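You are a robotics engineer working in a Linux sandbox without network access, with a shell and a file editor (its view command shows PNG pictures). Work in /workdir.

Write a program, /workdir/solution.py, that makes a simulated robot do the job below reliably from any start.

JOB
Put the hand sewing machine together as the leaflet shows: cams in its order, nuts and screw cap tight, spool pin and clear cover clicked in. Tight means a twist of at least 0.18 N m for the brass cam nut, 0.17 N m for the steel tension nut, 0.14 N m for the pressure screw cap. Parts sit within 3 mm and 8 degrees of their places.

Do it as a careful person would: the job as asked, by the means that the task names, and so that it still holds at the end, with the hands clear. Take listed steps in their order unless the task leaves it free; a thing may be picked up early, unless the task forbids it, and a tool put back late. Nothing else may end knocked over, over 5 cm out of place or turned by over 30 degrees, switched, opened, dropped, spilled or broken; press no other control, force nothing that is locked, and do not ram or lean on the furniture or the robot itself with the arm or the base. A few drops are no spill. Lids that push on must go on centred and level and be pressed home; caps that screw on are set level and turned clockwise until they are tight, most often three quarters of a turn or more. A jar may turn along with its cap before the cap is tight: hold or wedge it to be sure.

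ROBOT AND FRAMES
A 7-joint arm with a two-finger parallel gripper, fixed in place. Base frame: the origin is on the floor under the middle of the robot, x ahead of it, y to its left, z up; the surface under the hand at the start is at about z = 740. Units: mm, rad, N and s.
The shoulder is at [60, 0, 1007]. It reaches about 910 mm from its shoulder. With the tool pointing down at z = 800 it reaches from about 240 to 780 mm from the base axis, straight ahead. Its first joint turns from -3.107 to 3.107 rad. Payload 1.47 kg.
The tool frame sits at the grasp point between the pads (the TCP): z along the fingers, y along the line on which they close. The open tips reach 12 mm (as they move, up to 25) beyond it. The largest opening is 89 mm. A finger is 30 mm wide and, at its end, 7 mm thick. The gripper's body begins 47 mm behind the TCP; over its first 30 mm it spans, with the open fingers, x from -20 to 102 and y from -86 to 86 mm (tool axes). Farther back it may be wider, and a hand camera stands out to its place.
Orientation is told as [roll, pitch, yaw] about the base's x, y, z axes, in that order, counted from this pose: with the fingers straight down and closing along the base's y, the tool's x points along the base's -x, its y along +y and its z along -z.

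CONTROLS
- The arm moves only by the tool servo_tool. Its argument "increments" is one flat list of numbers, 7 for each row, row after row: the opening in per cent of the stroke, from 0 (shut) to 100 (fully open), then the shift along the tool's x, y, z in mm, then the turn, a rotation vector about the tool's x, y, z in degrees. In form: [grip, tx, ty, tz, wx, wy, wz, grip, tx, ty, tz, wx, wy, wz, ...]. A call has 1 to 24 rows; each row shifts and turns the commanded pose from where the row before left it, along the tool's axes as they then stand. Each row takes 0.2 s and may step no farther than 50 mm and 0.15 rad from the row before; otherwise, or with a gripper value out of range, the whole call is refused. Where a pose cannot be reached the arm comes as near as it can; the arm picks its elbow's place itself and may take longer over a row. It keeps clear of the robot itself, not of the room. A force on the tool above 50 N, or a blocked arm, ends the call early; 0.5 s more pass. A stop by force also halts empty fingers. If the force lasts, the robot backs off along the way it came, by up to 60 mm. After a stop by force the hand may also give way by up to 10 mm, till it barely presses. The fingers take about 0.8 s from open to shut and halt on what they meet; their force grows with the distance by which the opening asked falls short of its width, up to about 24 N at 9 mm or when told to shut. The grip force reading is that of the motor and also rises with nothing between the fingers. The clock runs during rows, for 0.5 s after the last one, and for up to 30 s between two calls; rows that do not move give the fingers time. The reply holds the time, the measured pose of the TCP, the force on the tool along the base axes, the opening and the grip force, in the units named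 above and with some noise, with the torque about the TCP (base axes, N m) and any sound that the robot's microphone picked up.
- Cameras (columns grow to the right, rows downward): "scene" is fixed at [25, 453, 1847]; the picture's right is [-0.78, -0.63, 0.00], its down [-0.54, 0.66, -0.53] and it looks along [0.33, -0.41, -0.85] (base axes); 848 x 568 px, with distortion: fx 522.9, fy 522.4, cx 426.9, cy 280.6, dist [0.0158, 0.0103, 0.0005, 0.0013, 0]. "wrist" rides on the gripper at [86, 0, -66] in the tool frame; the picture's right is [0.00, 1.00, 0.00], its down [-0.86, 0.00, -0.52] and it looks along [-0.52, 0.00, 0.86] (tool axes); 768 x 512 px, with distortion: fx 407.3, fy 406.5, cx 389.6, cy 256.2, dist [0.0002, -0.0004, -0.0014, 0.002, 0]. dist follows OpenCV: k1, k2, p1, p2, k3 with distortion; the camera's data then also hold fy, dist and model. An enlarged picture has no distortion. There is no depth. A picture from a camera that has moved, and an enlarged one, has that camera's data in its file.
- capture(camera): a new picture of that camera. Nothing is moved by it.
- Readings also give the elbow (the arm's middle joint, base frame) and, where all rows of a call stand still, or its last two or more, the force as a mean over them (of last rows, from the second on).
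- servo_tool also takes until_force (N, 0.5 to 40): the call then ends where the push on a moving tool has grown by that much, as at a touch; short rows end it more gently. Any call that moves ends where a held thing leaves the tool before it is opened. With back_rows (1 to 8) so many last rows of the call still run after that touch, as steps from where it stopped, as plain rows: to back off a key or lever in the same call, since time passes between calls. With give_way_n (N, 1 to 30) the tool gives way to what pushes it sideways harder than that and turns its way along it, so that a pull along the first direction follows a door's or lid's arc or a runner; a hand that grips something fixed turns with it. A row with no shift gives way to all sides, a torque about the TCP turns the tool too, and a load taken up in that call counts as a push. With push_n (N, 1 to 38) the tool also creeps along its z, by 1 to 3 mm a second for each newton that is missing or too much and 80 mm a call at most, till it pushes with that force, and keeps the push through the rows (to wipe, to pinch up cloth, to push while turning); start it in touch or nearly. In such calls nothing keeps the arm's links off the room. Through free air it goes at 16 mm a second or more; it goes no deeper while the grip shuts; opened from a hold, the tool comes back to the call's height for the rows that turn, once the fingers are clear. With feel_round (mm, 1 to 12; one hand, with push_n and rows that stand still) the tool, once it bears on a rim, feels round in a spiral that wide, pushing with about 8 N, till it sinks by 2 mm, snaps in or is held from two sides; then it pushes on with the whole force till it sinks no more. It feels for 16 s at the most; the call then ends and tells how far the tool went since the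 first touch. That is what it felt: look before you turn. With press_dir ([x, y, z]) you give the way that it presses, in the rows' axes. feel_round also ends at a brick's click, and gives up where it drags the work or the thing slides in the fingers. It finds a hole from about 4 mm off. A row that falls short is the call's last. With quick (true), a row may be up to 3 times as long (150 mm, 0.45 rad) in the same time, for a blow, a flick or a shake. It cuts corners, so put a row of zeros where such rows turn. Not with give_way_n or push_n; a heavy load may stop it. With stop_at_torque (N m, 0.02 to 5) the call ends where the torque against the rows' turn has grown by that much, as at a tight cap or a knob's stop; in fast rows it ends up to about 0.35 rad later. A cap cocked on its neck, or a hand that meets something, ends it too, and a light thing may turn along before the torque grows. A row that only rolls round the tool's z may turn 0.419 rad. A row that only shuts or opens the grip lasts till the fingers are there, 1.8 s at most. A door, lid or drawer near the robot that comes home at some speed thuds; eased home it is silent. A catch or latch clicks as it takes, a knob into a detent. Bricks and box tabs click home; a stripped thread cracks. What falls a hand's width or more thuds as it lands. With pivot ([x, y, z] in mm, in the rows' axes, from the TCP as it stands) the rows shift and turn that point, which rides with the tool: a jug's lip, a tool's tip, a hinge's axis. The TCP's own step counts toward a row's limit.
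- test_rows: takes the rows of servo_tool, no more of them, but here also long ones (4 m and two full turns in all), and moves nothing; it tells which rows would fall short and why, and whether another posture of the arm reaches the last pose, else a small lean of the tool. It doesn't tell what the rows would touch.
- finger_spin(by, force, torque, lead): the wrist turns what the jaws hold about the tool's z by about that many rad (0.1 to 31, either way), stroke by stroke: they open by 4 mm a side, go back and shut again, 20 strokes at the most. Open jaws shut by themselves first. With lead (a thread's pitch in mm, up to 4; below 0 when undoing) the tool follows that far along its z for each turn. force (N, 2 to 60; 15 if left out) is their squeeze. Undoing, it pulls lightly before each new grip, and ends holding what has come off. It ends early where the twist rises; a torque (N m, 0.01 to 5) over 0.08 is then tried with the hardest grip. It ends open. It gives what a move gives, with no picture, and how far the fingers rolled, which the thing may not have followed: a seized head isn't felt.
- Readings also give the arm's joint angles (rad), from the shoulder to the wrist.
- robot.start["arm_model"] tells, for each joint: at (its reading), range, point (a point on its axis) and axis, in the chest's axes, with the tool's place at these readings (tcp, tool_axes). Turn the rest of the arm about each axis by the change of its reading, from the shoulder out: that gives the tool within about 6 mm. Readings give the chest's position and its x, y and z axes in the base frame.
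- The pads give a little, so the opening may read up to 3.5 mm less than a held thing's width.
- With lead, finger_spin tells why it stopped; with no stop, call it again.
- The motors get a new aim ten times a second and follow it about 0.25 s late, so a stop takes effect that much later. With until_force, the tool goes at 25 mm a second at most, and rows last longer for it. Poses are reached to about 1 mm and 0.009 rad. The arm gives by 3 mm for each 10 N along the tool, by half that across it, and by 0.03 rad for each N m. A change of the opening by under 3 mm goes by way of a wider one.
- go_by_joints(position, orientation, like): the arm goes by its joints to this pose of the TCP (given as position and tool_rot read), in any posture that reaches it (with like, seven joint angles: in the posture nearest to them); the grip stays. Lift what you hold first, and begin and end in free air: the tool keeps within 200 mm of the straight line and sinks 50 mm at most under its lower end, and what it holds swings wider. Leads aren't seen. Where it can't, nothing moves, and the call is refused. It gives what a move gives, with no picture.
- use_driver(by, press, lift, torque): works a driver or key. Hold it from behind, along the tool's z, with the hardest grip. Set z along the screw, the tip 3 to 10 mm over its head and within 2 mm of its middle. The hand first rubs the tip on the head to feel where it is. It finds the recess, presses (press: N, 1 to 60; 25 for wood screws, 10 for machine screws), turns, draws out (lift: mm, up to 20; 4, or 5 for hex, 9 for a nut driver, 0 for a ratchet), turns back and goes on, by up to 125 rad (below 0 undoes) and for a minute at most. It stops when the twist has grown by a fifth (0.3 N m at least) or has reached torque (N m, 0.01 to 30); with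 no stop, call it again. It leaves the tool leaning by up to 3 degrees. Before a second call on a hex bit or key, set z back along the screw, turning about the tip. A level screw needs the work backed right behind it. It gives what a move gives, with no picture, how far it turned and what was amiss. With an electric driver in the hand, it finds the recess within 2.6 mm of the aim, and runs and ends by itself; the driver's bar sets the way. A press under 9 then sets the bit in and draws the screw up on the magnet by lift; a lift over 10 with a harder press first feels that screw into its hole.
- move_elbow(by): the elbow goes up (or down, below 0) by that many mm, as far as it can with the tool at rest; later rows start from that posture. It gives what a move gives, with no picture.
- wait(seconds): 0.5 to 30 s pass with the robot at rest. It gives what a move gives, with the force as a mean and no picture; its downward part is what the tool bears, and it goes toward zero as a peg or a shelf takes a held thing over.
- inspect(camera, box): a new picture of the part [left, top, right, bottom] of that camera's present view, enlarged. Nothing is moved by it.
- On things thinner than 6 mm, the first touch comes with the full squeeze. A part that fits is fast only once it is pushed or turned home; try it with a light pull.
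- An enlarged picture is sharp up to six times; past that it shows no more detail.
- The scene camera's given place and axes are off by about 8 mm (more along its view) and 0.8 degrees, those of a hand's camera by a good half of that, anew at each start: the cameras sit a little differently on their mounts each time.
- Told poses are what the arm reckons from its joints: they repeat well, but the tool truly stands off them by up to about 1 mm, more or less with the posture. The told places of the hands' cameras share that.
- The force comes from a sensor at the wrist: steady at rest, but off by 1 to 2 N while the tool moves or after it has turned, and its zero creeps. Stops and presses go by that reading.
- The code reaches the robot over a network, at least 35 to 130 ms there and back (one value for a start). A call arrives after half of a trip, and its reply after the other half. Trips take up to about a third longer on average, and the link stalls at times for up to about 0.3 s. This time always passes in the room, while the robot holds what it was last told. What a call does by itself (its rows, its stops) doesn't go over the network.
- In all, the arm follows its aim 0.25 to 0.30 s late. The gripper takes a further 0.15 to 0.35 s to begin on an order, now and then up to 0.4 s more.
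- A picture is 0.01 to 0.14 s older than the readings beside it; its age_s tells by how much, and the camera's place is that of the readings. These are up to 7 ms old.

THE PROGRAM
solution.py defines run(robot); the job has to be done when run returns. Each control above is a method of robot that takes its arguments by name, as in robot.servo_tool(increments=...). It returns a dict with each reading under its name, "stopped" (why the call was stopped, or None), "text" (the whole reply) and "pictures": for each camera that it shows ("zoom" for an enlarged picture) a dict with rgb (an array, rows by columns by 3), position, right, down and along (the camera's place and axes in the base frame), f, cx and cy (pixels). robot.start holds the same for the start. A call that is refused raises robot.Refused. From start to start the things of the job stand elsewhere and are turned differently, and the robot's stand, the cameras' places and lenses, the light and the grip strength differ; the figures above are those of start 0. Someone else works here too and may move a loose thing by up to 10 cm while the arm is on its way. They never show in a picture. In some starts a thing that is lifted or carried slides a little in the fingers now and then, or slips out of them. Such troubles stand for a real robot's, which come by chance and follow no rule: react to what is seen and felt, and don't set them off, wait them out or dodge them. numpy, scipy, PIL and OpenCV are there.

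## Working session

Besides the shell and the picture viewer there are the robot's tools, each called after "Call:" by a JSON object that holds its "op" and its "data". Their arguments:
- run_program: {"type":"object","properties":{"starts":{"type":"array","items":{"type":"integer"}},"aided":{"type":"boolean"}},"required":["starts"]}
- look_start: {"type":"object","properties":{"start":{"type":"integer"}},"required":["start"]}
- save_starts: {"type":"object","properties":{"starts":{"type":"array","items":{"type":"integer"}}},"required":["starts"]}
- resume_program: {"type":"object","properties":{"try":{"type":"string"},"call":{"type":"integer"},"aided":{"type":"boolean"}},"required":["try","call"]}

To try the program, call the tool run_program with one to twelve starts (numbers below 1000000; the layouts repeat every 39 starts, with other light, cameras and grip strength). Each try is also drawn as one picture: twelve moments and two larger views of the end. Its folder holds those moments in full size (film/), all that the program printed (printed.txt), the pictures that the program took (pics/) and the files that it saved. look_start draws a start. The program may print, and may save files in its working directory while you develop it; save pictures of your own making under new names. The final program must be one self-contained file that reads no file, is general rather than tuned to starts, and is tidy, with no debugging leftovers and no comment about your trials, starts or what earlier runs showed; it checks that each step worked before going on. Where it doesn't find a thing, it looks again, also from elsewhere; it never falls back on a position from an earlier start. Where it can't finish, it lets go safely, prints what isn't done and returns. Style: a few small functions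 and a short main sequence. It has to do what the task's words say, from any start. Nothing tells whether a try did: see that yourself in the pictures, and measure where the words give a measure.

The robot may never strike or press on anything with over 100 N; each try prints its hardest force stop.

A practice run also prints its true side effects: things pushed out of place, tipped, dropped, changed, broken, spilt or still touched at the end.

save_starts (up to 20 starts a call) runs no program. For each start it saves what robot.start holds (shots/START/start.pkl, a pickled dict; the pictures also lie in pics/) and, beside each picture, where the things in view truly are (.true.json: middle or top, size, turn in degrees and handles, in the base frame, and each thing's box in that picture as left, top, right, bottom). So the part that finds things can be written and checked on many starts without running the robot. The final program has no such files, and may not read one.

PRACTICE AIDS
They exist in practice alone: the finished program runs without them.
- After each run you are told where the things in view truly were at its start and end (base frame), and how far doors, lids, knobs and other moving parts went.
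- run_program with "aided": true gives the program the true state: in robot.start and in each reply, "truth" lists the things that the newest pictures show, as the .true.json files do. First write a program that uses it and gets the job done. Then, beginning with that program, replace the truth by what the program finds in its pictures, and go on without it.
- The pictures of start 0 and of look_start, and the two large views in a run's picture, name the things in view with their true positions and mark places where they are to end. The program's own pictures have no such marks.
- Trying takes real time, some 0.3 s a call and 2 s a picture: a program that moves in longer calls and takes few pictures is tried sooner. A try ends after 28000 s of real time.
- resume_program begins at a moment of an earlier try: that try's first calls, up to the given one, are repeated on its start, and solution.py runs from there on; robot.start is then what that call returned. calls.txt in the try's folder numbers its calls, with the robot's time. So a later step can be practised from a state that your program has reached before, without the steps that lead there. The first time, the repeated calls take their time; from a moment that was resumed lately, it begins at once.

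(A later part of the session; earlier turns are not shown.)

```bash
cd /workdir; cat src/a_base.py
```

```text
"""Puts the hand sewing machine together as its leaflet shows, guided by the wrist camera and by touch."""
from collections import namedtuple
from copy import copy
from functools import cached_property
from itertools import chain, combinations, pairwise, product

import cv2
import numpy as np
from scipy.optimize import least_squares, linear_sum_assignment
from scipy.signal import fftconvolve
from scipy.spatial.transform import Rotation

TABLE = 740.0                       # height of the table top; the calibration refines it
TRAVEL = 1120.0                     # at this height the hand and its load pass over everything
SHOULDER = np.array([60.0, 0.0, 1007.0])
UPPER_ARM, FOREARM = 297.7, 351.2
SHORTEST, LONGEST = 150.0, 640.0    # the wrist joint works between these distances from the shoulder
LENS = np.array([86.0, 0.0, -66.0])  # the wrist camera's place in the tool frame
UP = np.array([0.0, 0.0, 1.0])
DOWNWARD = np.diag([-1.0, 1.0, -1.0])  # the tool's axes at zero roll, pitch and yaw
GIVE = 0.3                          # mm that the arm yields to each newton
STROKE = 88.8
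QUARTER = np.pi / 2
HAND = [list(product((-16, 16), (43 * side, wide * side), span)) for side in (-1, 1)  # corners of the open hand's parts
        for wide, span in ((54, (-10, 13)), (68, (-35, -8)))] + [list(product((-25, 22), (-60, 60), (-50, -47)))]


class Failed(Exception):
    """A step did not work."""


# ---------------------------------------------------------------- geometry

def turn(angle):
    cos, sin = np.cos(angle), np.sin(angle)
    return np.array([[cos, -sin, 0], [sin, cos, 0], [0, 0, 1]])


def attitude(heading, lean=0.0):
    """Tool axes: the camera side faces `heading`, and the hand's body tips that way by `lean`."""
    cos, sin = np.cos(lean), np.sin(lean)
    return turn(heading) @ [[cos, 0, -sin], [0, -1, 0], [-sin, 0, -cos]]


def azimuth(point):
    return np.arctan2(point[..., 1] - SHOULDER[1], point[..., 0] - SHOULDER[0])


def wrap(angle, period=2 * np.pi):
    return (angle + period / 2) % period - period / 2


def unit(vector):
    return vector / (np.linalg.norm(vector, axis=-1, keepdims=True) + 1e-12)


def cast(eye, points, z):
    """Where the lines from `eye` through the points meet a level."""
    return eye + (points - eye) * (z - eye[2]) / (points[..., 2:] - eye[2])


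def grid(xs, ys, z):
    x, y = np.meshgrid(xs, ys)
    return np.stack([x, y, np.full(x.shape, float(z))], -1)


class Frame(namedtuple('Frame', 'origin axes')):
    """A right-handed frame within the base frame."""

    def out(self, *point):
        return self.origin + np.asarray(point if len(point) == 3 else point[0], float) @ self.axes.T

    def into(self, point):
        return (np.asarray(point, float) - self.origin) @ self.axes

    def chain(self, inner):
        return Frame(self.out(inner.origin), self.axes @ inner.axes)

    def relate(self, other):
        return Frame(self.into(other.origin), self.axes.T @ other.axes)

    def moved(self, shift):
        return Frame(self.origin + shift, self.axes)

    def nudged(self, shift, spin):
        return self.chain(Frame(shift, Rotation.from_rotvec(spin).as_matrix()))

    @property
    def yaw(self):
        along = self.axes[:, 0 if self.upright else 2]
        return np.arctan2(along[1], along[0])

    @property
    def slope(self):
        return np.arccos(np.clip(self.axes[2, 2], -1, 1))

    @property
    def upright(self):
        return abs(self.axes[2, 2]) > 0.7


class Block(namedtuple('Block', 'frame half_x half_y height rounding', defaults=[0.0])):
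    """An obstacle: a box or, with rounding, a cylinder round the origin of its frame, with no room under it."""

    def distance(self, points):
        """How far the points lie outside; below zero inside."""
        q = self.frame.into(points)
        x, y, z = np.abs(q[..., 0]) - self.half_x, np.abs(q[..., 1]) - self.half_y, q[..., 2] - self.height
        flat = np.hypot(np.maximum(x, 0), np.maximum(y, 0)) + np.minimum(np.maximum(x, y), 0) - self.rounding
        return np.hypot(np.maximum(flat, 0), np.maximum(z, 0)) + np.minimum(np.maximum(flat, z), 0)

    def corners(self):
        half = np.array([self.half_x + self.rounding, self.half_y + self.rounding, self.height])
        return self.frame.out(half * list(product((-1, 1), (-1, 1), (-1, 1))))


def box(frame, x0, x1, y0, y1, height):
    return Block(Frame(frame.out((x0 + x1) / 2, (y0 + y1) / 2, height / 2), frame.axes), (x1 - x0) / 2, (y1 - y0) / 2, height / 2)


def skeleton(point, heading, lean):
    """The wrist joint and the forearm's direction for tool poses, and the joint angles that roughly give them."""
    along = attitude(heading, lean)[:, 2]
    flange = np.asarray(point, float) - 246.8 * along
    side, outward = azimuth(flange), unit((flange - SHOULDER) * [1, 1, 0])
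    wrist = flange - 76 * unit(outward - np.multiply.outer(outward @ along, along))
    span = np.linalg.norm(wrist - SHOULDER, axis=-1)
    rise, bend = np.arccos(np.clip([(UPPER_ARM ** 2 + span ** 2 - FOREARM ** 2) / (2 * UPPER_ARM * span),
                                    (span ** 2 - UPPER_ARM ** 2 - FOREARM ** 2) / (2 * UPPER_ARM * FOREARM)], -1, 1))
    tilt = np.arctan2(((wrist - SHOULDER) * outward).sum(-1), wrist[..., 2] - SHOULDER[2]) - rise
    slope = tilt + bend + 0.22
    forearm = np.sin(slope)[..., None] * outward + np.multiply.outer(np.cos(slope), UP)
    return wrist, forearm, [side, tilt - 0.18, 0.0, bend + 0.4, 0.0, np.pi + lean * np.cos(heading - side) - slope, side - heading]


def within_reach(point, heading, lean):
    """The point, drawn in towards the robot as far as the arm needs."""
    point = np.array(point, float)
    for _ in range(60):
        if np.linalg.norm(skeleton(point, heading, lean)[0] - SHOULDER) > LONGEST - 4:
            point[:2] -= 6 * unit(point[:2] - SHOULDER[:2])
    return point


def column(point, heading, lean):
    """The poses that lead from a point up to travelling height."""
    levels = [*np.arange(point[2] + 40, TRAVEL, 40), max(TRAVEL, point[2])]
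    return [(within_reach([*point[:2], z], heading, lean), heading, lean) for z in levels]


def bearing(axes, near):
    """Heading and lean of tool axes; the heading within half a turn of `near`."""
    return near + wrap(np.arctan2(axes[0, 1], -axes[1, 1]) - near), np.arctan2(-axes[2, 0], -axes[2, 2])


# ---------------------------------------------------------------- pictures
# An outline is an array of edge elements, each a pair of near points.

class View:
    """One picture, the tool's frame when it was taken, and the camera's frame, which follows from its mount."""

    def __init__(self, picture, tool, mount):
        self.rgb, self.tool, self.eye = np.asarray(picture['rgb']), tool, tool.chain(mount)
        self.colours = self.rgb.astype(np.float32)
        self.focal = np.array([picture['f'], picture.get('fy', picture['f'])])
        self.centre = np.array([picture['cx'], picture['cy']])
        self.dist = np.array(picture.get('dist', np.zeros(5)), float)

    def pixel(self, points):
        q = self.eye.into(points)
        x, y = np.moveaxis(np.clip(q[..., :2] / np.maximum(q[..., 2:], 1), -3, 3), -1, 0)
        k1, k2, p1, p2, _ = self.dist
        r = x * x + y * y
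        gain = 1 + k1 * r + k2 * r * r + 2 * p1 * y + 2 * p2 * x
        return np.stack([x * gain + p2 * r, y * gain + p1 * r], -1) * self.focal + self.centre

    def rays(self, pixels):
        lens = np.array([[self.focal[0], 0, self.centre[0]], [0, self.focal[1], self.centre[1]], [0, 0, 1]])
        flat = cv2.undistortPoints(np.asarray(pixels, float).reshape(-1, 1, 2), lens, self.dist)[:, 0]
        return np.c_[flat, np.ones(len(flat))] @ self.eye.axes.T

    def sample(self, points):
        """Colours at a two-dimensional array of points; NaN outside the picture."""
        where = self.pixel(points).astype(np.float32)
        return cv2.remap(self.colours, where[..., 0], where[..., 1], cv2.INTER_LINEAR,
                         borderMode=cv2.BORDER_CONSTANT, borderValue=(np.nan,) * 3)

    def without(self, blocks):
        """A copy in which these blocks and the open hand are blanked out."""
        view = copy(self)
        view.colours = self.colours.copy()
        for corners in [block.corners() for block in blocks] + [self.tool.out(corners) for corners in HAND]:
            corners = corners[self.eye.into(corners)[:, 2] > 10]
            if len(corners) > 2:
                cv2.fillConvexPoly(view.colours, cv2.convexHull(self.pixel(corners).astype(np.int32)), (np.nan,) * 3)
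        return view

    def trace(self, edges, reach):
        """The picture's edge within `reach` mm across each edge element.

        Returns the pixels found, the normals, and weights that turn pixels into mm (0 where no edge shows)."""
        ends = self.pixel(edges)
        normals = unit((ends[:, 1] - ends[:, 0]) @ [[0, 1], [-1, 0]])
        scale = self.focal[0] / self.eye.into(edges[:, 0])[:, 2].mean()
        steps = np.arange(-int(reach * scale) - 3, int(reach * scale) + 3.1, 0.5)
        where = (ends[:, :1] + normals[:, None] * steps[:, None]).astype(np.float32)
        profile = cv2.remap(self.soft, where[..., 0], where[..., 1], cv2.INTER_CUBIC, borderMode=cv2.BORDER_REPLICATE)
        slope = np.linalg.norm(profile[:, 2:] - profile[:, :-2], axis=2)
        crest = (slope[:, 1:-1] >= slope[:, 2:]) & (slope[:, 1:-1] >= slope[:, :-2])
        liking = np.sqrt(slope[:, 1:-1]) * np.exp(-0.5 * (steps[2:-2] / (reach * scale)) ** 2) * crest
        best = liking.argmax(1)
        before, at, after = (slope[np.arange(len(best)), best + k] for k in range(3))
        shift = steps[best + 2] + np.clip(0.25 * (before - after) / np.minimum(before - 2 * at + after, -1e-6), -1, 1)
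        shown = (at > self.grain) & (liking.max(1) > 0) & self.holds(ends[:, 0])
        return ends[:, 0] + normals * shift[:, None], normals, shown / scale

    def holds(self, pixels, margin=4):
        return ((pixels > margin) & (pixels < np.array(self.rgb.shape[1::-1]) - margin)).all(-1)

    @cached_property
    def soft(self):
        return cv2.GaussianBlur(np.sqrt(self.rgb.astype(np.float32)) * 16, (0, 0), 1.2)

    @cached_property
    def grain(self):
        """The slope that an edge must have to stand out from the picture's noise."""
        return 1.0 + 3 * np.median(np.linalg.norm(np.diff(self.soft[::8], axis=1), axis=2))


def misfit(view, edges, traced):
    """How far, in mm, the edge elements lie from the traced edges."""
    pixels, normals, weights = traced
    return ((view.pixel(edges[:, 0]) - pixels) * normals).sum(1) * weights


def line(start, end, count=10):
    points = np.linspace(start, end, count)
    return np.stack([points, points + 0.1 * unit(points[-1] - points[0])], 1)


def rim(radius, z, lobes=0):
    count = int(20 + 3.3 * radius + 2 * lobes)
    angle = 2 * np.pi * (np.arange(count)[:, None] + [0.5, 0.51]) / count
    radius = radius + (1.35 * np.cos(lobes * angle) if lobes else 0)
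    return np.stack([radius * np.cos(angle), radius * np.sin(angle), np.full(angle.shape, z)], -1)


def square(half, z):
    side = line([half, -0.85 * half, z], [half, 0.85 * half, z], int(8 + 0.7 * half))
    return np.concatenate([side @ turn(k * QUARTER) for k in range(4)])


# ---------------------------------------------------------------- the arm

class Arm:
    """Keeps track of the commanded pose (point, heading, lean) and turns goals into servo rows."""

    def __init__(self, robot):
        self.robot, self.opening, self.heard = robot, STROKE, ''
        self.take(robot.start)
        self.resync()
        camera = robot.start['pictures']['wrist']
        axes = Rotation.from_matrix(np.transpose([camera['right'], camera['down'], camera['along']])).as_matrix()
        self.mount = Frame(self.tool.into(camera['position']), self.tool.axes.T @ axes)

    def take(self, reply):
        self.reply = reply
        axes = Rotation.from_euler('xyz', reply['tool_rot']).as_matrix() @ DOWNWARD
        self.tool = Frame(np.array(reply['position'], float), axes)
        self.width = reply['gripper_width']
        self.heard += ''.join(row for row in reply['text'].splitlines() if row.startswith('heard'))
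        return reply

    @property
    def snapped(self):
        """Whether something was heard to snap in, and not to pop out since."""
        return self.heard.rfind('snap') > self.heard.rfind('pop')

    def resync(self):
        self.point, self.axes = self.tool
        self.heading, self.lean = bearing(self.axes, azimuth(self.point) - self.reply['joint angles'][6])

    def arrive(self, point, heading, lean):
        """Take a pose for the commanded one as far as the readings agree with it; True if the tool is there."""
        astray = np.linalg.norm(point - self.tool.origin)
        self.point, self.axes, self.heading, self.lean = point if astray < 3 else self.tool.origin, attitude(heading, lean), heading, lean
        if astray > 12:
            self.resync()
        return astray <= 12

    def servo(self, rows, **options):
        """Rows of shift and turn at the present opening; True if the robot ended them early."""
        grip = float(np.clip(self.opening / STROKE * 100, 0, 100))
        for first in range(0, len(rows), 24):
            numbers = [float(v) for row in rows[first:first + 24] for v in (grip, *row)]
            if self.take(self.robot.servo_tool(increments=numbers, **options))['stopped']:
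                return True
        return False

    def follow(self, poses, step=45.0, **options):
        """Go through (point, heading, lean) poses in straight lines; True if the last was reached."""
        last, at, axes = np.r_[self.point, self.heading, self.lean], self.point, attitude(self.heading, self.lean)
        askew = Rotation.from_matrix(self.axes.T @ axes).as_rotvec(degrees=True)
        count = int(np.ceil(np.linalg.norm(askew) / 8 - 0.01))
        rows = [[0, 0, 0, *askew / count] for _ in range(count)]
        for pose in (np.r_[tuple(p)] for p in poses):
            change = pose - last
            count = max(1, int(np.ceil(max(np.linalg.norm(change[:3]) / step, np.linalg.norm(change[3:]) / 0.135))))
            for between in np.linspace(last, pose, count + 1)[1:]:
                turned = attitude(*between[3:])
                spin = Rotation.from_matrix(axes.T @ turned).as_rotvec(degrees=True)
                rows.append([*(between[:3] - at) @ axes, *spin])
                at, axes = between[:3], turned
            last = pose
        stopped = self.servo(rows, **options)
        on_line = stopped and "row's line" in self.reply['stopped']
        if on_line:
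            way = unit(at - self.point)
            at = self.point + way * ((self.tool.origin - self.point) @ way)
        if on_line or not (stopped or 'out of reach' in self.reply['text']):
            return self.arrive(at, *last[3:]) and not stopped
        self.resync()
        return False

    def move(self, point, heading=None, lean=None, **options):
        heading = self.heading if heading is None else heading
        return self.follow([(point, heading, self.lean if lean is None else lean)], **options)

    def swing(self, point, heading, lean):
        """Go in an arc round the robot to a pose high up, and arrive with the elbow raised; True if it was reached."""
        ends = np.array([[azimuth(at), np.linalg.norm((at - SHOULDER)[:2]), at[2], *angles]
                         for at, *angles in ((self.point, self.heading, self.lean), (point, heading, lean))])
        stages = int(np.linalg.norm((ends[1] - ends[0]) * [1.2, 0, 0, 0.4 + np.abs(ends[:, 4]).max(), 1.3])) + 1
        for side, radius, z, *angles in np.linspace(*ends, stages + 1)[1:]:
            point, axes = within_reach(np.r_[SHOULDER[:2], z] + turn(side) @ [radius, 0, 0], *angles), attitude(*angles)
            try:
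                self.take(self.robot.go_by_joints(position=point.tolist(), like=list(map(float, skeleton(point, *angles)[2])),
                                                  orientation=Rotation.from_matrix(axes @ DOWNWARD).as_euler('xyz').tolist()))
                arrived = self.arrive(point, *angles)
            except self.robot.Refused:
                arrived = self.move(point, *angles)
        return arrived

    def unfold(self):
        """Open the hand, draw it in, and bring the wrist to the middle of its range."""
        side = float(np.clip(azimuth(self.point), -0.3, 1.0))
        point, self.opening = np.r_[SHOULDER[:2], TRAVEL + 40] + turn(side) @ [300, 0, 0], STROKE
        self.move(point, side, 0.0)
        self.swing(point, side, 0.0)

    def rise(self):
        if self.point[2] < TRAVEL - 3 or abs(self.opening - self.width) > 4:
            self.follow(column(self.point, self.heading, self.lean))

    def travel(self, point, heading, lean):
        """Up, across and down to a pose; True if it was reached."""
        poses = [*column(point, heading, lean)[::-1], (within_reach(point, heading, lean), heading, lean)]
        self.rise()
        return self.point[2] > TRAVEL - 30 and self.swing(*poses[0]) and self.follow(poses[1:])

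    def steer(self, point, heading, lean, **options):
        """A short move that makes up for what the arm falls short of its aim; True if it got there."""
        arrived = self.move(point, heading, lean, step=20, **options)
        for _ in range(2):
            if arrived and np.linalg.norm(point - self.tool.origin) > 0.9:
                arrived = self.move(self.point + point - self.tool.origin, **options)
        return arrived

    def advance(self, shift, force):
        """Go slowly in a straight line until something is touched."""
        self.move(self.point + shift, step=4, until_force=force)

    def press(self, direction, force, **options):
        """Push with a steady force."""
        self.servo([np.zeros(6)] * 3, push_n=force, press_dir=(direction @ self.axes).tolist(), **options)
        self.resync()
        self.point = self.point + GIVE * force * direction

    def grip(self, opening):
        self.opening = opening
        self.servo([np.zeros(6)])

    def roll(self, heading, step, **options):
        """Turn the upright hand about its own axis; True if it got all the way."""
        count = max(1, int(np.ceil(abs(heading - self.heading) / step)))
        if self.servo([[0, 0, 0, 0, 0, np.degrees(self.heading - heading) / count]] * count, **options):
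            self.resync()
            return False
        self.axes, self.heading = self.axes @ turn(self.heading - heading), heading
        return True

    def look_at(self, point, size):
        """An enlarged picture of what lies within `size` mm of a point."""
        wide = View(self.robot.start['pictures']['wrist'], self.tool, self.mount)
        whole = np.array(wide.rgb.shape[1::-1])
        half = whole * np.clip(size * wide.focal[0] / np.linalg.norm(point - wide.eye.origin) / whole[1], 1 / 12, 0.45)
        middle = np.clip(wide.pixel(point), half, whole - half)
        reply = self.robot.inspect(camera='wrist', box=[int(v) for v in (*(middle - half), *(middle + half))])
        return View(reply['pictures']['zoom'], self.tool, self.mount)

    def place_eye(self, eye, heading, lean):
        """Bring the camera to rest at `eye`, or as near to it as the arm reaches."""
        self.swing(eye - attitude(heading, lean) @ LENS, heading, lean)
        self.take(self.robot.wait(seconds=0.5))

    def look_from(self, eye, heading, lean):
        self.place_eye(eye, heading, lean)
        return View(self.robot.capture(camera='wrist')['pictures']['wrist'], self.tool, self.mount)
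```

```bash
cd /workdir; cat src/d_parts.py src/c_table.py
```

```text
# ---------------------------------------------------------------- the parts

ANY_WAY = STANDING, LYING, INVERTED = 0.0, QUARTER, np.pi
FAINT = 0.06                        # the squared slope at which an edge counts half


class Kind:
    """The shape and look of a part. Its frame has the origin at the middle of its foot and z along its axis.

    section  its cross-section as radius, height, radius, height, ...
    creases  which corners of the section show as circles; `edges` are further edges
    grip     the lowest and highest level for the fingertips; `width` is its width there
    colour   its tint against the table, seen from above at the radius and level `patch`
    face     what shows best from above, where that is not its top
    rests    the ways it may lie, the usual one first; `perch` is the height of the stand that it is laid out on
    period   the turn that leaves it alike, 0 if it is round"""

    def __init__(self, name, section, creases, grip, colour, patch, rests=ANY_WAY, edges=(), face=None, width=None,
                 perch=0.0, period=0.0):
        self.name, self.grip, self.colour, self.patch, self.rests = name, grip, colour, patch, rests
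        self.section, self.period, self.perch = np.reshape(section, (-1, 2)).astype(float), period, perch
        self.radius, self.height = self.section.max(0)
        self.width, self.size = width or 2 * self.radius, np.hypot(self.radius, self.height / 2)
        self.edges = np.concatenate([*edges, *(rim(*self.section[k]) for k in creases)])
        self.face = self.edges[self.edges[:, 0, 2] == self.height] if face is None else np.concatenate(face)
        self.surface = np.concatenate([self.edges, *(rim(*corner) for corner in self.section)])[:, 0]
        cells = cv2.fillPoly(np.zeros((360, 120), np.uint8), [np.int32(self.section * 4 + [0.5, 4.5])], 1)
        self.solid = cv2.erode(cells, np.ones((3, 3))) * ('clear' not in name)

    def outline(self, frame, eye):
        """The edges that show from `eye` when the part is at `frame`."""
        eye, edges = frame.into(eye), [self.edges]
        for (r0, z0), (r1, z1) in pairwise(self.section):
            grazing = (r0 + (r1 - r0) / (z1 - z0) * (eye[2] - z0)) / (np.hypot(*eye[:2]) + 1e-6) if z1 > z0 + 3 else 1
            if abs(grazing) < 1 and not (self.period and r0 > 15):
                sides = [turn(np.arctan2(eye[1], eye[0]) + sign * np.arccos(grazing)) for sign in (-1, 1)]
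                edges += [line(side @ [r0, 0, z0], side @ [r1, 0, z1], int((z1 - z0) / 1.5)) for side in sides]
        edges = np.concatenate(edges)
        x, y, z = (edges[:, :1] + unit(eye - edges[:, :1]) * np.geomspace(0.7, 70, 24)[:, None]).T
        across_axis = np.maximum(abs(x), abs(y)) if self is PLATE else np.hypot(x, y)
        hidden = self.solid[np.clip(z * 4 + 4.5, 0, 359).astype(int), np.minimum(across_axis * 4 + 0.5, 119).astype(int)]
        return frame.out(edges[~hidden.any(0)])

    def middle(self, frame):
        return frame.out(0, 0, self.height / 2)

    def foot(self, frame):
        """The point on which the part bears: the middle of what is lowest."""
        points = frame.out(self.surface)
        return np.r_[points[points[:, 2] < points[:, 2].min() + 1.5, :2].mean(0), points[:, 2].min()]

    def resting(self, place, yaw, slope, spin=0.0):
        """The part's frame when it lies at that slope with its middle over a place."""
        frame = Frame(place, (attitude(yaw, slope) * [1, -1, -1]) @ turn(spin))
        return frame.moved(place - np.r_[self.middle(frame)[:2], self.foot(frame)[2]])

    def postures(self):
        """Yaw, slope and spin for all the ways that the part may have come to lie."""
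        step, steepest = 4.5 / self.size, np.pi if self is PIN else max(*self.rests, 0.8 if self.period else 1.3)
        for slope in np.linspace(0, steepest, 2 * int(steepest / step / 2) + 3):
            yaws = np.linspace(0, 2 * np.pi, int(2 * np.pi * np.sin(slope) / step) + 1, endpoint=False)
            yield from product(yaws, [slope], np.arange(0, self.period or step, step))

    def bulk(self, frame):
        """The obstacles that the part makes."""
        middle = Frame(self.middle(frame), turn(frame.yaw))
        if not frame.upright:
            return [Block(middle, self.height / 2, self.radius, self.radius)]
        return [Block(middle, 0, 0, self.height / 2, self.width / 2)] + [Block(frame, 25, 25, 6)] * (self is PLATE)


def cam(name, lobes, colour):
    return Kind(name + ' cam', [5, 0, 21, 0, 21, 8, 5, 8], (), (1.5, 4), colour, (13, 8), [STANDING],
                [rim(19.7, 8, lobes), rim(19.7, 0, lobes), *[square(5.27, 8)] * 3], period=QUARTER)


def nut(name, neck, radius, colour):
    section = [3.4, 0, neck, 0, neck, 2.4, radius, 2.8, radius, 12.1, radius - 0.7, 13, 4, 13, 3.3, 12.1]
    return Kind(name, section, (0, 1, 3, 5, 6, 7), (3, 7.5), colour, (8.5, 13), face=[rim(radius - 0.4, 13), rim(3.9, 13)])


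CAMS = [cam('blue', 12, (-0.34, 0.65, -0.86)), cam('green', 24, (-0.69, -0.38, -0.42)), cam('red', 16, (1.09, 0, -1.2)),
        cam('white', 8, (0.03, 0, 0.21)), cam('yellow', 4, (0.25, -1.12, -0.07))]
BRASS_NUT = nut('brass cam nut', 9.3, 13.6, (0.24, -1, -0.2))
STEEL_NUT = nut('steel tension nut', 8.2, 12.1, (0.03, 0, -0.1))
CASE = Kind('bobbin case', [0, 0, 15.7, 0, 16.7, 1.3, 16.8, 15.1, 12.1, 15.1, 10.9, 12.9, 10.9, 2, 0, 2], (1, 2, 3, 4, 5),
            (8.5, 10), (0, 0.04, -0.8), (14.5, 15))
BOBBIN = Kind('bobbin', [3.2, 0, 10.35, 0, 10.35, 0.8, 9.6, 0.8, 9.6, 9.9, 10.35, 9.9, 10.35, 10.9, 3.2, 10.9],
              (0, 1, 3, 5, 6, 7), (5.5, 7), (0.03, 0, -0.2), (7, 11), [STANDING, LYING])
PLATE = Kind('cover plate', [0, 0, 25, 0, 25, 6, 6, 6, 6, 17.3, 5.3, 18, 0, 18], (3, 5), (11, 12.5), (0.03, 0.02, -0.1),
             (16, 6), [STANDING], [square(25.1, 6), square(25.1, 0.8)], [square(25.1, 6), rim(6, 6)], 12, period=QUARTER)
COVER = Kind('clear cover', [24, 0, 27, 0, 27, 57.6, 25.4, 60, 0, 60, 0, 58, 23, 58], (0, 1, 3, 6), (38, 46),
             (0.16, -0.3, -0.4), (15, 0), face=[rim(27, 0), rim(23.6, 0)])
DISC = Kind('tension disc', [3.4, 0, 14, 0, 14, 2.8, 4.3, 4.1, 3.4, 3.2], (0, 1, 2, 3, 4), (-2, 0.5), (0.03, 0, -0.2), (9, 3),
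            [STANDING], face=[rim(14, 2), rim(4.2, 4)], perch=7)
CUP = Kind('spring cup', [4, 0, 11.9, 0, 12, 8.8, 10.8, 12.5, 8, 16.1, 4.4, 16.1, 3.4, 15.1], (0, 1, 4, 5, 6), (3, 7),
           (0.04, 0, -1.3), (8, 16), face=[rim(8, 16), rim(4.4, 16), rim(11.7, 11)])
CAP = Kind('screw cap', [4, 0, 8.5, 0, 8.5, 8, 12.2, 9.2, 12.2, 20.9, 10.5, 22.9, 0, 22.9], (0, 1, 3, 4, 5), (10, 16),
           (0.07, -0.1, 0.17), (7, 23), face=[rim(12, 22), rim(10.5, 23)])
PIN = Kind('spool pin', [0, 0, 2.4, 0, 2.5, 11, 4, 11, 4, 73.5, 2, 77, 0, 77], (1, 3, 5), (27, 59),
           (0.35, -0.41, -0.72), (10, 11.5), [STANDING, LYING], face=[square(13.5, 11.5)], perch=3.5)
FELT = Kind('spool felt', [4.6, 0, 16.7, 0, 16.7, 4.9, 5.3, 4.9, 4.5, 4.1], (0, 1, 2, 4), (-2, 1), (1.15, 0, -1.4), (11, 5),
            [STANDING], face=[rim(16.7, 5), rim(4.5, 5)], perch=7)
SPOOL = Kind('thread spool', [4.5, 0, 15, 0, 15, 3, 14.4, 3.5, 14.4, 52.6, 15, 53, 15, 56, 5.7, 56, 4.6, 55],
             (0, 1, 2, 5, 6, 8), (26, 44), (0.03, 0, 0.2), (10, 56), [STANDING, LYING], face=[rim(15, 56), rim(4.6, 56)])
HANDLE = Kind('crank handle', [4.3, 0, 9, 0, 10.8, 9, 11.2, 19, 11.2, 31, 10.8, 41, 9, 50, 4.3, 50], (0, 1, 6, 7), (20, 25),
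              (0.45, -0.59, -0.74), (6, 11), [LYING, STANDING])
HANDLE.face = HANDLE.outline(HANDLE.resting(0, 0, LYING), 400 * UP)
KINDS = [*CAMS, CASE, BOBBIN, PLATE, BRASS_NUT, COVER, DISC, DISC, CUP, CAP, STEEL_NUT, PIN, FELT, SPOOL, HANDLE]


def edge_field(colours, blur):
    """Edge directions as complex numbers of twice their angle, of size 1 at most."""
    logs = cv2.GaussianBlur(np.log(colours + 8), (0, 0), blur)
    slope = (cv2.Sobel(logs, -1, 1, 0) + 1j * cv2.Sobel(logs, -1, 0, 1)) * np.hypot(blur, 0.8)
    field = np.nan_to_num((slope ** 2).sum(-1))
    return field / (np.abs(field) + FAINT)


def across(edges):
    """What the edge field reads on flat edge elements."""
    along = edges[..., 1, :] - edges[..., 0, :]
    return -np.exp(2j * np.arctan2(along[..., 1], along[..., 0]))


def stamp(edges, values):
    """A filter kernel, a millimetre to the cell, that averages these values along an outline."""
    where = edges[:, 0, 1::-1]
    size = int(np.abs(where).max()) + 2
    kernel = np.zeros((2 * size + 1,) * 2, np.float32)
    for corner in product((0, 1), (0, 1)):
        cell = np.floor(where).astype(int) + corner
        np.add.at(kernel, tuple((cell + size).T), values * np.prod(1 - np.abs(where - cell), 1) / len(edges))
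    return kernel


def match(field, edges):
    """How well an edge field bears out a flat outline that is centred on each of its cells."""
    return sum(cv2.filter2D(part(field), -1, stamp(edges, part(across(edges))), borderType=cv2.BORDER_CONSTANT)
               for part in (np.real, np.imag))


def discord(kind, colours, white):
    """How unlike a kind's own colour these colours are."""
    off = np.linalg.norm(np.nan_to_num(tint(colours) - white - kind.colour, nan=1.0) * [1, 1, 0.35], axis=-1)
    return 0.6 * off * (1 + off)


def likeness(kind, colours, white):
    """How well a kind's face and colour fit at each point of a top view, and its best turn there."""
    field, best, turns = edge_field(colours, 0.6), np.full(colours.shape[:2], -1.0), np.zeros(colours.shape[:2])
    for yaw in np.arange(0, {PIN: QUARTER, HANDLE: np.pi}.get(kind, kind.period or 0.01), QUARTER / 18):
        score = match(field, kind.face @ turn(yaw).T)
        turns[score > best], best = yaw, np.maximum(best, score)
    return best - cv2.filter2D(discord(kind, colours, white), -1, stamp(rim(kind.patch[0], 0), 1.0)), turns


def rough_fits(kind, views, old_views, place):
    """A part's likeliest postures near a place, each as one frame from each view. Edges of the old views count against."""
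    span = np.arange(-int(38 + kind.size), int(38 + kind.size) + 1)
    shifts, tries, fits = grid(span, span, 0), [], []
    fields = [edge_field(view.sample(place + shifts + 8 * UP), 1.2) - 0.7 * edge_field(old.sample(place + shifts + 8 * UP), 1.0)
              for view, old in zip(views, old_views)]
    for frame in (kind.resting(place, *posture) for posture in kind.postures()):
        scores = [match(field, cast(view.eye.origin, kind.outline(frame, view.eye.origin), place[2] + 8) - place)
                  for view, field in zip(views, fields)]
        tries.append((sum(map(np.max, scores)), [frame.moved(shifts.reshape(-1, 3)[score.argmax()]) for score in scores]))
    tries = [frames for _, frames in sorted(tries, key=lambda attempt: -attempt[0])]
    for frames in tries:
        if len(fits) < 4 and all(frames[0].axes[:, 2] @ other[0].axes[:, 2] < 0.85 for other in fits):
            fits.append(frames)
    return fits + [next(frames for frames in tries if abs(frames[0].slope - rest) < 0.01) for rest in kind.rests]


def locate(kind, view, expected, pivot, spread, play=0.0):
    """Fit a part to a close picture. It may be off `expected` by `spread`: three shifts and three turns of `pivot`.
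    With `play` the last fine fit is free by about that many mm in all six.

    Returns its frame and the share of its edges that the picture bears out, with all directions counting alike."""
    spread, inner = np.array(spread, float), pivot.relate(expected)
    steps = [size * np.arange(-(span // size), span // size + 1) for span, size in zip(spread, [1, 1, 1, 0.07, 0.07, 0.05])]
    shifts, best = np.array(list(product(*steps[:3]))), (-np.inf,)
    field = edge_field(view.colours, 0.35 * view.focal[0] / np.linalg.norm(expected.origin - view.eye.origin))

    def frame(x):
        return pivot.nudged(x[:3], x[3:]).chain(inner)

    for spin in product(*steps[3:]):
        edges = kind.outline(frame(np.r_[0, 0, 0, spin]), view.eye.origin)
        pixels = view.pixel(edges[:, 0] + (shifts @ pivot.axes.T)[:, None]).round().astype(int)
        seen = field[pixels[..., 1] % len(field), pixels[..., 0] % len(field[0])] * view.holds(pixels)
        tries = np.c_[shifts, np.tile(spin, (len(shifts), 1))]
        score = (seen * across(view.pixel(edges)).conj()).real.mean(1) - 0.06 * np.linalg.norm(tries / (spread + 1e-6), axis=1)
        best = max(best, (score.max(), *tries[score.argmax()]))
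    x, trust = np.array(best[1:]), np.maximum(spread / [8, 8, 8, 8, 8, 3], [0.02, 0.02, 0.02, 1e-4, 1e-4, 1e-4] + play * np.array([1, 1, 1, 0.05, 0.05, 0.05]))
    for reach in (1.2, 0.7, 0.5):
        edges = frame(x).into(kind.outline(frame(x), view.eye.origin))
        traced = view.trace(frame(x).out(edges), reach)
        x = least_squares(lambda x: np.r_[np.arcsinh(misfit(view, frame(x).out(edges), traced) / 0.15) / 2, x / trust],
                          x, x_scale=trust, ftol=1e-4).x
    borne_out, shown = (np.abs(misfit(view, frame(x).out(edges), traced)) < 0.3) & (traced[2] > 0), view.holds(traced[0])
    found, due = (abs(np.linalg.det(normals.T @ normals)) for normals in (traced[1][borne_out], traced[1][shown]))
    return frame(x), np.sqrt(found / (due + 1)) * min(2 * shown.mean(), 1)


# ---------------------------------------------------------------- the table and its trays

BENCH = (-488, 620, -229, 330)      # the table top in the machine's frame
TRAY = (90.0, 164.0)                # half a tray's width and length
TRAY_FLOOR, TRAY_RIM = 9.0, 14.5
BASE = [(-186, -160.4, -101, 101, BED), (-104.4, 186, -101, 101, BED), (-186, 0, -101, -32, BED), (-186, 0, 24, 101, BED),
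        (-186, 0, -101, 101, 54.7)]
BODY = [(-93, -44, -23, 23, 225), (-44, 86, -22, 22, 214), (86, 156, -35, 35, 225)]
WHEEL = [(158, 180, -30, 30, 252), (158, 180, -48, 48, 244), (158, 180, -63, 63, 230), (180, 200, -68, 16, 205),
         (200, 250, -63, -53, 146)]
MACHINE = BASE + BODY + WHEEL       # boxes: from and to along x, from and to along y, and height
POSTS = [(STUD, 4, 237), (TENSION, 3, 262), (TENSION, 15, 225), (PIN_HOLE, 18, 225), (SHAFT, 7, 277)]


def mosaic(views, points):
    """The median colour that the views show at each point; NaN where none shows it."""
    layers = np.sort([view.sample(points) for view in views], 0)
    count = np.isfinite(layers).sum(0, keepdims=True)
    return (np.take_along_axis(layers, (count - 1) // 2, 0)[0] + np.take_along_axis(layers, count // 2, 0)[0]) / 2


def tint(colours):
    """Logarithms of red over green, blue over green, and green."""
    red, green, blue = np.moveaxis(np.log(np.asarray(colours) + 4.0), -1, 0)
    return np.stack([red - green, blue - green, green], -1)


def find_trays(views, machine, white):
    """The frames of the two wooden trays, one at each end of the machine."""
    trays = []
    for xs in (np.arange(-500, -150, 2), np.arange(150, 620, 2)):
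        points = grid(xs, np.arange(-260, 200, 2), TRAY_RIM)
        colour = tint(mosaic(views, machine.out(points))) - white
        wood = np.nan_to_num(np.clip((colour[..., 0] - colour[..., 1] - 0.45) * 5, -1, 1))
        patch, best = grid(np.arange(-130, 131, 2), np.arange(-200, 201, 2), 0), (-np.inf,)
        for yaw in np.radians(np.arange(-25, 26)):
            beyond = (np.abs(patch @ turn(yaw))[..., :2] - TRAY).max(-1)
            score = fftconvolve(wood, np.clip(-beyond, -1, 1) * (np.abs(beyond) < 10), 'same')
            best = max(best, (score.max(), yaw, score.argmax()))
        trays.append(Frame(machine.out(points.reshape(-1, 3)[best[2]] * [1, 1, 0]), machine.axes @ turn(best[1])))
    return trays
```

```bash
cd /workdir; cat src/e_bench.py src/b_machine.py
```

```text
# ---------------------------------------------------------------- the work place

OVERHEAD = [(0, 0, -0.65), (80, -1.2, -0.55), (-100, 1.2, -0.55)]  # views of the machine: x, turn and lean
ROUNDABOUT = [(-370, -20, -0.45), (-150, -100, -0.1), (-200, 180, -0.55), (120, 180, -0.55), (150, -100, -0.1),
              (420, -40, -0.4), (420, 110, -0.55)]                 # views of the table: x, y and lean
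SHEET = (0, 425, 0, 303, 4)         # the leaflet, from its lower left corner
ICONS = [(405, 265), (78, 197), (159, 197), (241, 197), (323, 198)]  # where its five cam steps show their parts
LIKELY, CLEAR, SURE = 0.33, 0.55, 0.65  # shares of a part's edges that a picture must bear out


class Part:
    """A loose part. It has a frame while its place is known, and a hold (its frame within the tool's) while it is held."""

    def __init__(self, kind):
        self.kind, self.frame, self.hold, self.fast = kind, None, None, False
        self.guesses = []           # frames where it may be, the likeliest first
        self.shunned = []           # headings of the hand that did not work


class Bench:
    """What is known of the machine, the trays and the parts."""

    def __init__(self, arm):
        self.arm, self.loose, self.fixed = arm, [Part(kind) for kind in KINDS], []
        arm.unfold()
        self.find_machine()
        self.sheet, self.cams = read_leaflet(arm, self.machine)
        self.study([view.without([box(self.machine, *size) for size in MACHINE] + [box(self.sheet, *SHEET)])
                    for view in self.first_views])
        self.take_stock()

    def find_machine(self):
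        """Find the machine, and calibrate the camera on it."""
        arm = self.arm
        for side in (0.4, 0.9, -0.1, 0.6, 0.15):
            machine, count = find_marks(arm.look_from(np.r_[SHOULDER[:2], TABLE + 570] + turn(side) @ [400, 0, 0], side, -0.6))
            if count >= 12:
                machine = find_marks(arm.look_from(machine.out(0, 0, 480), machine.yaw + QUARTER, -0.65))[0]
                self.lookouts = [(machine.out(u, 0, 485), machine.yaw + QUARTER + askew, lean) for u, askew, lean in OVERHEAD]
                self.lookouts += [(machine.out(u, v, 490), azimuth(machine.out(u, v, 0)), lean) for u, v, lean in ROUNDABOUT]
                self.first_views = self.look_around()
                mount, machine, sound = calibrate(self.first_views, arm.mount, machine)
                if sound:
                    arm.mount, self.machine = mount, machine
                    return
        raise Failed('the machine was not found')

    def look_around(self):
        """Pictures of the whole table, taken with the hand open."""
        self.arm.opening = STROKE
        self.arm.rise()
        return [self.arm.look_from(*lookout) for lookout in self.lookouts]

    def study(self, views):
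        """Find the trays, and guess where the parts are."""
        bare = self.machine.out(grid(np.arange(-220, 220, 5), np.r_[-220:-130:5, 130:300:5], 0))
        self.white = np.nanmedian(tint(mosaic(views, bare)), (0, 1))
        self.trays = find_trays(views, self.machine, self.white)
        self.assign(sorted(self.sightings(views), key=lambda sighting: -sighting[0]))

    def in_recess(self, points):
        open_still = any(part.kind is PLATE for part in self.loose)
        return (np.abs(self.machine.into(points)[..., :2] - WELL) < 22).all(-1) & open_still

    def on_floor(self, points):
        """The points, set down on the table, tray or machine that lies there."""
        height = TRAY_FLOOR * sum((np.abs(tray.into(points))[..., :2] < TRAY).all(-1) for tray in self.trays)
        x, y, _ = np.moveaxis(self.machine.into(points), -1, 0)
        for x0, x1, y0, y1, top in [(-175, 175, -90, 90, BED - 4 * self.in_recess(points)), *BODY]:
            height = np.where((x0 < x) & (x < x1) & (y0 < y) & (y < y1), top, height)
        return points * [1, 1, 0] + np.multiply.outer(self.machine.origin[2] + height, UP)

    def settle(self, kind, view, frame):
        """A fit, levelled if it is nearly so, and slid along the line of sight on to what it rests on."""
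        askew, hinge = wrap(frame.slope, QUARTER), unit(np.cross(frame.axes[:, 2], UP))
        axes = Rotation.from_rotvec(hinge * askew * (abs(askew) < 0.17)).as_matrix() @ frame.axes
        frame = Frame(kind.middle(frame) - axes[:, 2] * kind.height / 2, axes)
        foot = kind.foot(frame)
        feet = cast(view.eye.origin, foot, foot[2] + np.arange(-15, 15, 0.1)[:, None])
        off = np.abs(self.on_floor(feet) - feet)[:, 2] + 0.1 * np.abs(feet - foot)[:, 2]
        return frame.moved(feet[off.argmin()] - foot) if off.min() < 1.5 else frame

    def floor_grid(self, step):
        return self.on_floor(self.machine.out(grid(np.arange(*BENCH[:2], step), np.arange(*BENCH[2:], step), 0)))

    def sightings(self, views):
        """The likeliest frames of each part as it is laid out, as (score, part's number, frame)."""
        points, mosaics, found = self.floor_grid(1), {}, []
        room = np.min([np.abs(Block(tray, TRAY[0] - 2, TRAY[1] - 2, 99).distance(points)) for tray in self.trays], 0)
        for number, kind in enumerate(KINDS):
            level = round((kind.patch[1] + kind.perch) / 3) * 3
            if level not in mosaics:
                mosaics[level] = mosaic(views, points + level * UP)
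            score, turns = likeness(kind, mosaics[level], self.white)
            for at in list(zip(*peaks(np.where(room > kind.width / 2 - 2, score, -9), -0.2, 25)))[:8]:
                frame = kind.resting(points[at] + kind.perch * UP, self.machine.yaw + turns[at], kind.rests[0])
                found.append((score[at], number, frame))
        return found

    def assign(self, sightings):
        """Hand the parts their guesses, headed by places of their own that together fit best."""
        sites, ranks, scores = [], {}, np.full((len(KINDS), len(sightings) + len(KINDS)), -0.2)
        for score, number, frame in sightings:
            middle = KINDS[number].middle(frame)[:2]
            site = next((k for k, other in enumerate(sites) if np.linalg.norm(middle - other) < 20), len(sites))
            sites += [middle] * (site == len(sites))
            if score > scores[number, site]:
                scores[number, site], ranks[number, site] = score, len(self.loose[number].guesses)
                self.loose[number].guesses.append(frame)
        for number, site in zip(*linear_sum_assignment(scores, maximize=True)):
            self.loose[number].guesses.insert(0, self.loose[number].guesses.pop(ranks.get((number, site), 0)))

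    def take_stock(self):
        """Make sure of each part's place, and note the stands."""
        for part in sorted(self.loose, key=lambda part: azimuth(part.guesses[0].origin)):
            part.frame = best_of(self.examine(part.kind, frame) for frame in part.guesses)
            if part.frame and part.kind.perch:
                height, radius = (15, 19) if part.kind is PIN else (part.kind.perch, 10)
                self.fixed.append(Block(Frame(self.on_floor(part.frame.origin), np.eye(3)), 0, 0, height, radius))

    def peer(self, point, size):
        """An enlarged, slanting picture of a place, from high up and well clear of the walls."""
        x, y, z = self.machine.into(point)
        x += np.copysign(0.45, x) * (490 - z) * (1 if abs(x) < 360 else -1)
        eye = self.machine.out(np.clip(x, -500, 500), min(y, 190), 490)
        heading = (azimuth(point) + azimuth(eye)) / 2
        for _ in range(3):
            lean = np.clip(-0.4 - np.arctan2((point - eye) @ turn(heading)[:, 0], (eye - point)[2]), -0.9, 0.1)
            eye = within_reach(eye - attitude(heading, lean) @ LENS, heading, lean) + attitude(heading, lean) @ LENS
        self.arm.opening = STROKE
        self.arm.rise()
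        self.arm.place_eye(eye, heading, lean)
        return self.arm.look_at(point, size)

    def examine(self, kind, frame):
        """Look whether a part lies near a frame; returns the best fit and its support."""
        middle = kind.middle(frame)
        if any(part.frame and np.linalg.norm((part.kind.middle(part.frame) - middle)[:2]) < 12 for part in self.loose):
            return None, 0.0
        spread = (12, 12, 0, 0, 0, kind.period / 2 if frame.upright else 0.3)
        return self.refit(kind, self.peer(middle, 20 + kind.size), frame, spread)

    def refit(self, kind, view, frame, spread):
        """The fit of a part that lies about, and its support. Its slope is fitted too if it may lie aslant."""
        aslant = spread[3] > 0 or abs(wrap(frame.slope, QUARTER)) > 0.01
        frame, support = self.vet(kind, view, *locate(kind, view, frame, Frame(kind.middle(frame), np.eye(3)), spread, 0.6 * aslant))
        return self.settle(kind, view, frame) if aslant else frame, support

    def scrutinise(self, kind, place, lookouts):
        """The best fit of a part that lies anyhow near a place, and its support from two lookouts that agree on it."""
        views, best = [], (None, 0.0)
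        for number in lookouts:
            self.arm.place_eye(*self.lookouts[number])
            views.append(self.arm.look_at(place + kind.size / 2 * UP, 35 + kind.size))
        for frames in rough_fits(kind, views, [self.first_views[number] for number in lookouts], place):
            fits = sorted((self.refit(kind, view, frame, (2, 2, 0, 0.07, 0.07, 0.1 * bool(kind.period)))
                           for view, frame in zip(views, frames)), key=lambda fit: -fit[1])
            for (frame, support), (other, more) in combinations(fits, 2):
                apart = max(np.linalg.norm(frame.out(0, 0, z) - other.out(0, 0, z)) for z in (0, kind.height))
                best = max(best, (frame, (support + more) / 2 - 0.015 * max(apart - 3, 0)), key=lambda fit: fit[1])
        return best

    def vet(self, kind, view, frame, support):
        """A fit, without support if it is of a coloured part and the colour is wrong."""
        wrong = kind in (*CAMS, FELT) and discord(kind, view.sample(frame.out(rim(*kind.patch))), self.white).mean() > 0.9
        return frame, 0.0 if wrong else support

    def changes(self, kind):
        """Places where edges show that were not there at first, the plainest first, with the lookouts that show them best."""
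        points, news = self.floor_grid(1.5), []
        for first, view in zip(self.first_views, self.look_around()):
            before, after = (v.sample(points + 6 * UP) for v in (first, view.without(self.fixed)))
            old, new = np.abs(edge_field(before, 0.6)), np.abs(edge_field(after + 0 * cv2.GaussianBlur(before, (5, 5), 0), 0.6))
            fresh = np.maximum(new - cv2.dilate(old, np.ones((3, 3))) - 0.15, 0)
            news.append(cv2.GaussianBlur(fresh, (0, 0), 4 + kind.radius / 3))
        news = np.stack(news, -1)
        spots = peaks(np.sort(news)[..., -2:].mean(-1), 0.002, 25)
        return list(zip(points[spots], np.argsort(-news[spots])[:, :3]))[:5]

    def obstacles(self):
        """Everything that the hand must keep off."""
        machine = self.machine
        blocks = [box(machine, *size) for size in MACHINE] + self.fixed
        blocks += [Block(Frame(machine.out(u, 0, 0), machine.axes), 0, 0, top, radius) for u, radius, top in POSTS]
        blocks += [box(machine, -900, 900, 345, 500, 900), box(machine, 665, 800, -500, 500, 900),
                   box(self.sheet, *SHEET), Block(Frame(SHOULDER * [1, 1, 0], np.eye(3)), 0, 0, 1090, 80)]
        for tray, side in product(self.trays, (-1, 1)):
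            blocks += [Block(tray.nudged([side * (TRAY[0] - 2.5), 0, 0], np.zeros(3)), 3, TRAY[1], TRAY_RIM),
                       Block(tray.nudged([0, side * (TRAY[1] - 2.5), 0], np.zeros(3)), TRAY[0], 3, TRAY_RIM)]
        return blocks + [block for part in self.loose if part.frame for block in part.kind.bulk(part.frame)]

    def floors(self):
        return [box(self.machine, *BENCH, 0)] + [Block(tray, *TRAY, TRAY_FLOOR) for tray in self.trays]

    def free_spots(self):
        """The roomiest places within easy reach to set a part down, the best first."""
        points = self.floor_grid(10)
        room = np.min([block.distance(points) for block in self.obstacles()], 0)
        room = np.minimum(room, -Block(self.machine.nudged([66, 50, 0], np.zeros(3)), 550, 270, 999).distance(points))
        awkward = np.abs(np.linalg.norm((points - SHOULDER)[..., :2], axis=-1) - 450)
        return points[peaks(np.minimum(room, 70) - 0.02 * awkward - np.maximum(awkward - 150, 0), 30, 11)][:4]


def best_of(fits, enough=SURE):
    """The frame of the first sure fit, else of the best likely one, else None."""
    best = (None, LIKELY)
    for fit in fits:
        best = max(best, fit, key=lambda fit: fit[1])
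        if best[1] > enough:
            break
    return best[0]


def read_icons(view, sheet):
    """How badly the cams' colours fit the icons at best, the leaflet's frame there, and the cams' order."""
    colours = tint(cv2.GaussianBlur(view.sample(sheet.out(grid(np.arange(-100, 500), np.arange(0, 300), 0))), (9, 7), 0))[..., :2]
    colours = np.nan_to_num(colours - np.nanmedian(colours[:, 100:450], (0, 1)), nan=9)
    unlike = np.array([cv2.erode(np.linalg.norm(colours - kind.colour[:2], axis=2), np.ones((9, 9))) for kind in CAMS])
    best = (np.inf,)
    for du, dv in product(range(-150, 80, 2), range(-14, 15, 2)):
        cost = np.array([unlike[:, v + dv, 100 + u + du] for u, v in ICONS])
        steps, order = linear_sum_assignment(cost)
        best = min(best, (cost[steps, order].max(), du, dv, list(order)))
    return best[0], Frame(sheet.out(*best[1:3], 0), sheet.axes), [CAMS[k] for k in best[3]]


def read_leaflet(arm, machine):
    """The frame of the leaflet, which leans behind the right tray, and the cams in its order."""
    sheet = machine.chain(Frame([238, 158, 0], Rotation.from_euler('x', 1.02).as_matrix()))
    for u, v in ((430, 20), (380, -20), (480, 40)):
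        arm.look_from(machine.out(u, v, 520), machine.yaw + QUARTER, -0.9)
        error, *found = read_icons(arm.look_at(sheet.out(200, 200, 0), 190), sheet)
        if error < 0.45:
            return found
    raise Failed('the leaflet could not be read')


# ---------------------------------------------------------------- the machine
# Its frame: origin on the table under the middle of the bed, x towards the hand wheel, y to the back.

BED = 60.5
PITCH = 13.177
MARKS = grid((np.arange(24) - 11.5) * PITCH, [-66.03, 66.03], BED).reshape(-1, 3)  # the gold diamonds on the bed
STUD, TENSION, PIN_HOLE, SHAFT = -68.4, -8.4, 53.6, 120.6
WELL = (-132.4, -4.0)
FINGERS = np.concatenate([line(np.multiply(a, [1, side, 1]), np.multiply(b, [1, side, 1])) for side in (-1, 1) for a, b in (
    ([14.3, 47.7, 11], [14.3, 50.2, 11]), ([9, 44.45, 10.5], [-8, 44.45, 10.5]), ([14.5, 52.5, 7], [14.5, 52.65, -5]))])


def goldness(colours):
    return np.nan_to_num(np.minimum(colours[..., 0], colours[..., 1]) - colours[..., 2])


def peaks(score, floor, spacing):
    """Rows and columns of the local maxima above `floor`, best first."""
    tops = (score >= cv2.dilate(score, np.ones((spacing, spacing), np.uint8))) & (score > floor)
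    rows, columns = np.nonzero(tops)
    order = np.argsort(-score[rows, columns])
    return rows[order], columns[order]


def find_marks(view):
    """The machine's frame as one picture shows it, and how many of the diamonds agree."""
    points = grid(np.arange(0, 860), np.arange(-500, 760), TABLE + BED)
    colours = view.sample(points)
    gold = cv2.GaussianBlur(goldness(colours), (0, 0), 1.8)
    xx, yy, xy = (cv2.Sobel(gold, -1, *order) / 4 for order in ((2, 0), (0, 2), (1, 1)))
    blobs = points[peaks(-(xx + yy) / 2 - np.hypot((xx - yy) / 2, xy), 0.5, 7)][:400, :2]
    grey = np.nan_to_num(colours.mean(-1), nan=255).astype(np.uint8)
    dark = cv2.medianBlur(grey[::2, ::2], 25).T < 0.7 * np.median(view.rgb)
    best = (0, 0.0, np.zeros(2))
    for yaw in np.radians(np.arange(0, 180)):
        votes = (blobs[:, None] - (MARKS @ turn(yaw).T)[:, :2]).reshape(-1, 2)
        count = np.histogram2d(*votes.T, dark.shape, [[0, 860], [-500, 760]])[0]
        count = cv2.blur(count, (3, 3)) * dark
        if count.max() > best[0]:
            best = (count.max(), yaw, np.array(np.unravel_index(count.argmax(), count.shape)) * 2 + [1, -499])
    _, yaw, middle = best
    yaw += np.pi * (np.sin(azimuth(middle) - yaw) < 0)
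    x = np.r_[middle, TABLE, yaw]
    for _ in range(2):
        marks, pixels = measure_marks(view, Frame(x[:3], turn(x[3])))
        if len(marks) > 5:
            x = least_squares(lambda x: np.arcsinh(view.pixel(Frame(x[:3], turn(x[3])).out(marks)) - pixels).ravel(), x).x
    frames = [Frame(x[:3] + turn(x[3]) @ [k * PITCH, 0, 0], turn(x[3])) for k in range(-4, 5)]
    counts = [len(measure_marks(view, frame)[0]) for frame in frames]
    return frames[int(np.argmax(counts))], max(counts)


def measure_marks(view, machine):
    """Those diamonds that show near their expected places, and their exact pixels."""
    patch = grid(np.linspace(-PITCH / 2, PITCH / 2, 27), np.linspace(-5, 5, 21), 0)
    marks, pixels = [], []
    for mark in MARKS:
        middle = mark
        for _ in range(3):
            gold = goldness(view.sample(machine.out(middle + patch)))
            gold -= (gold[:, :4].mean(1) + gold[:, -4:].mean(1))[:, None] / 2
            weight = np.maximum(gold - gold.max() / 3, 0)[..., None] + 1e-9
            middle = middle + (weight * patch).sum((0, 1)) / weight.sum()
        spread = np.sqrt((weight * patch ** 2).sum((0, 1)) / weight.sum())[:2]
        if gold.max() > 14 and np.linalg.norm(middle - mark) < 3.5 and 0.6 < spread.min() < spread.max() < 2.2:
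            marks.append(mark)
            pixels.append(view.pixel(machine.out(middle)))
    return np.array(marks).reshape(-1, 3), np.array(pixels).reshape(-1, 2)


def calibrate(views, mount, machine):
    """The camera's true mount and the machine's exact frame, fitted to the open fingers and the diamonds.

    The first three views are from above. Also tells whether the diamonds in the other views bear the fit out."""
    def unpack(x):
        fitted = mount.nudged(x[:3], x[3:6])
        for view in views:
            view.eye = view.tool.chain(fitted)
        return fitted, Frame(x[6:9], turn(x[9]))

    def misses(x):
        frame = unpack(x)[1]
        errors = [(view.pixel(frame.out(marks)) - pixels).ravel() / 0.5 for view, marks, pixels in seen]
        errors += [misfit(view, view.tool.out(FINGERS), found) / 0.2 for view, found in zip(views, traced)]
        return np.r_[np.arcsinh(np.concatenate(errors)), x[:3] / 2, x[3:6] / 0.004, (x[8] - TABLE) * 3]

    x = np.r_[np.zeros(6), machine.origin, machine.yaw]
    seen = [(view, *measure_marks(view, find_marks(view)[0])) for view in views[:3]]
    needed = max(1.5 * sum(len(marks) for _, marks, _ in seen), 100)
    for reach in (0, 4, 2, 1):
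        traced = [view.trace(view.tool.out(FINGERS), reach) for view in views if reach]
        x = least_squares(misses, x, x_scale='jac', ftol=1e-4).x
        fitted, machine = unpack(x)
        seen = [(view, *measure_marks(view, machine)) for view in views]
    return fitted, machine, sum(len(marks) for _, marks, _ in seen) > needed
```

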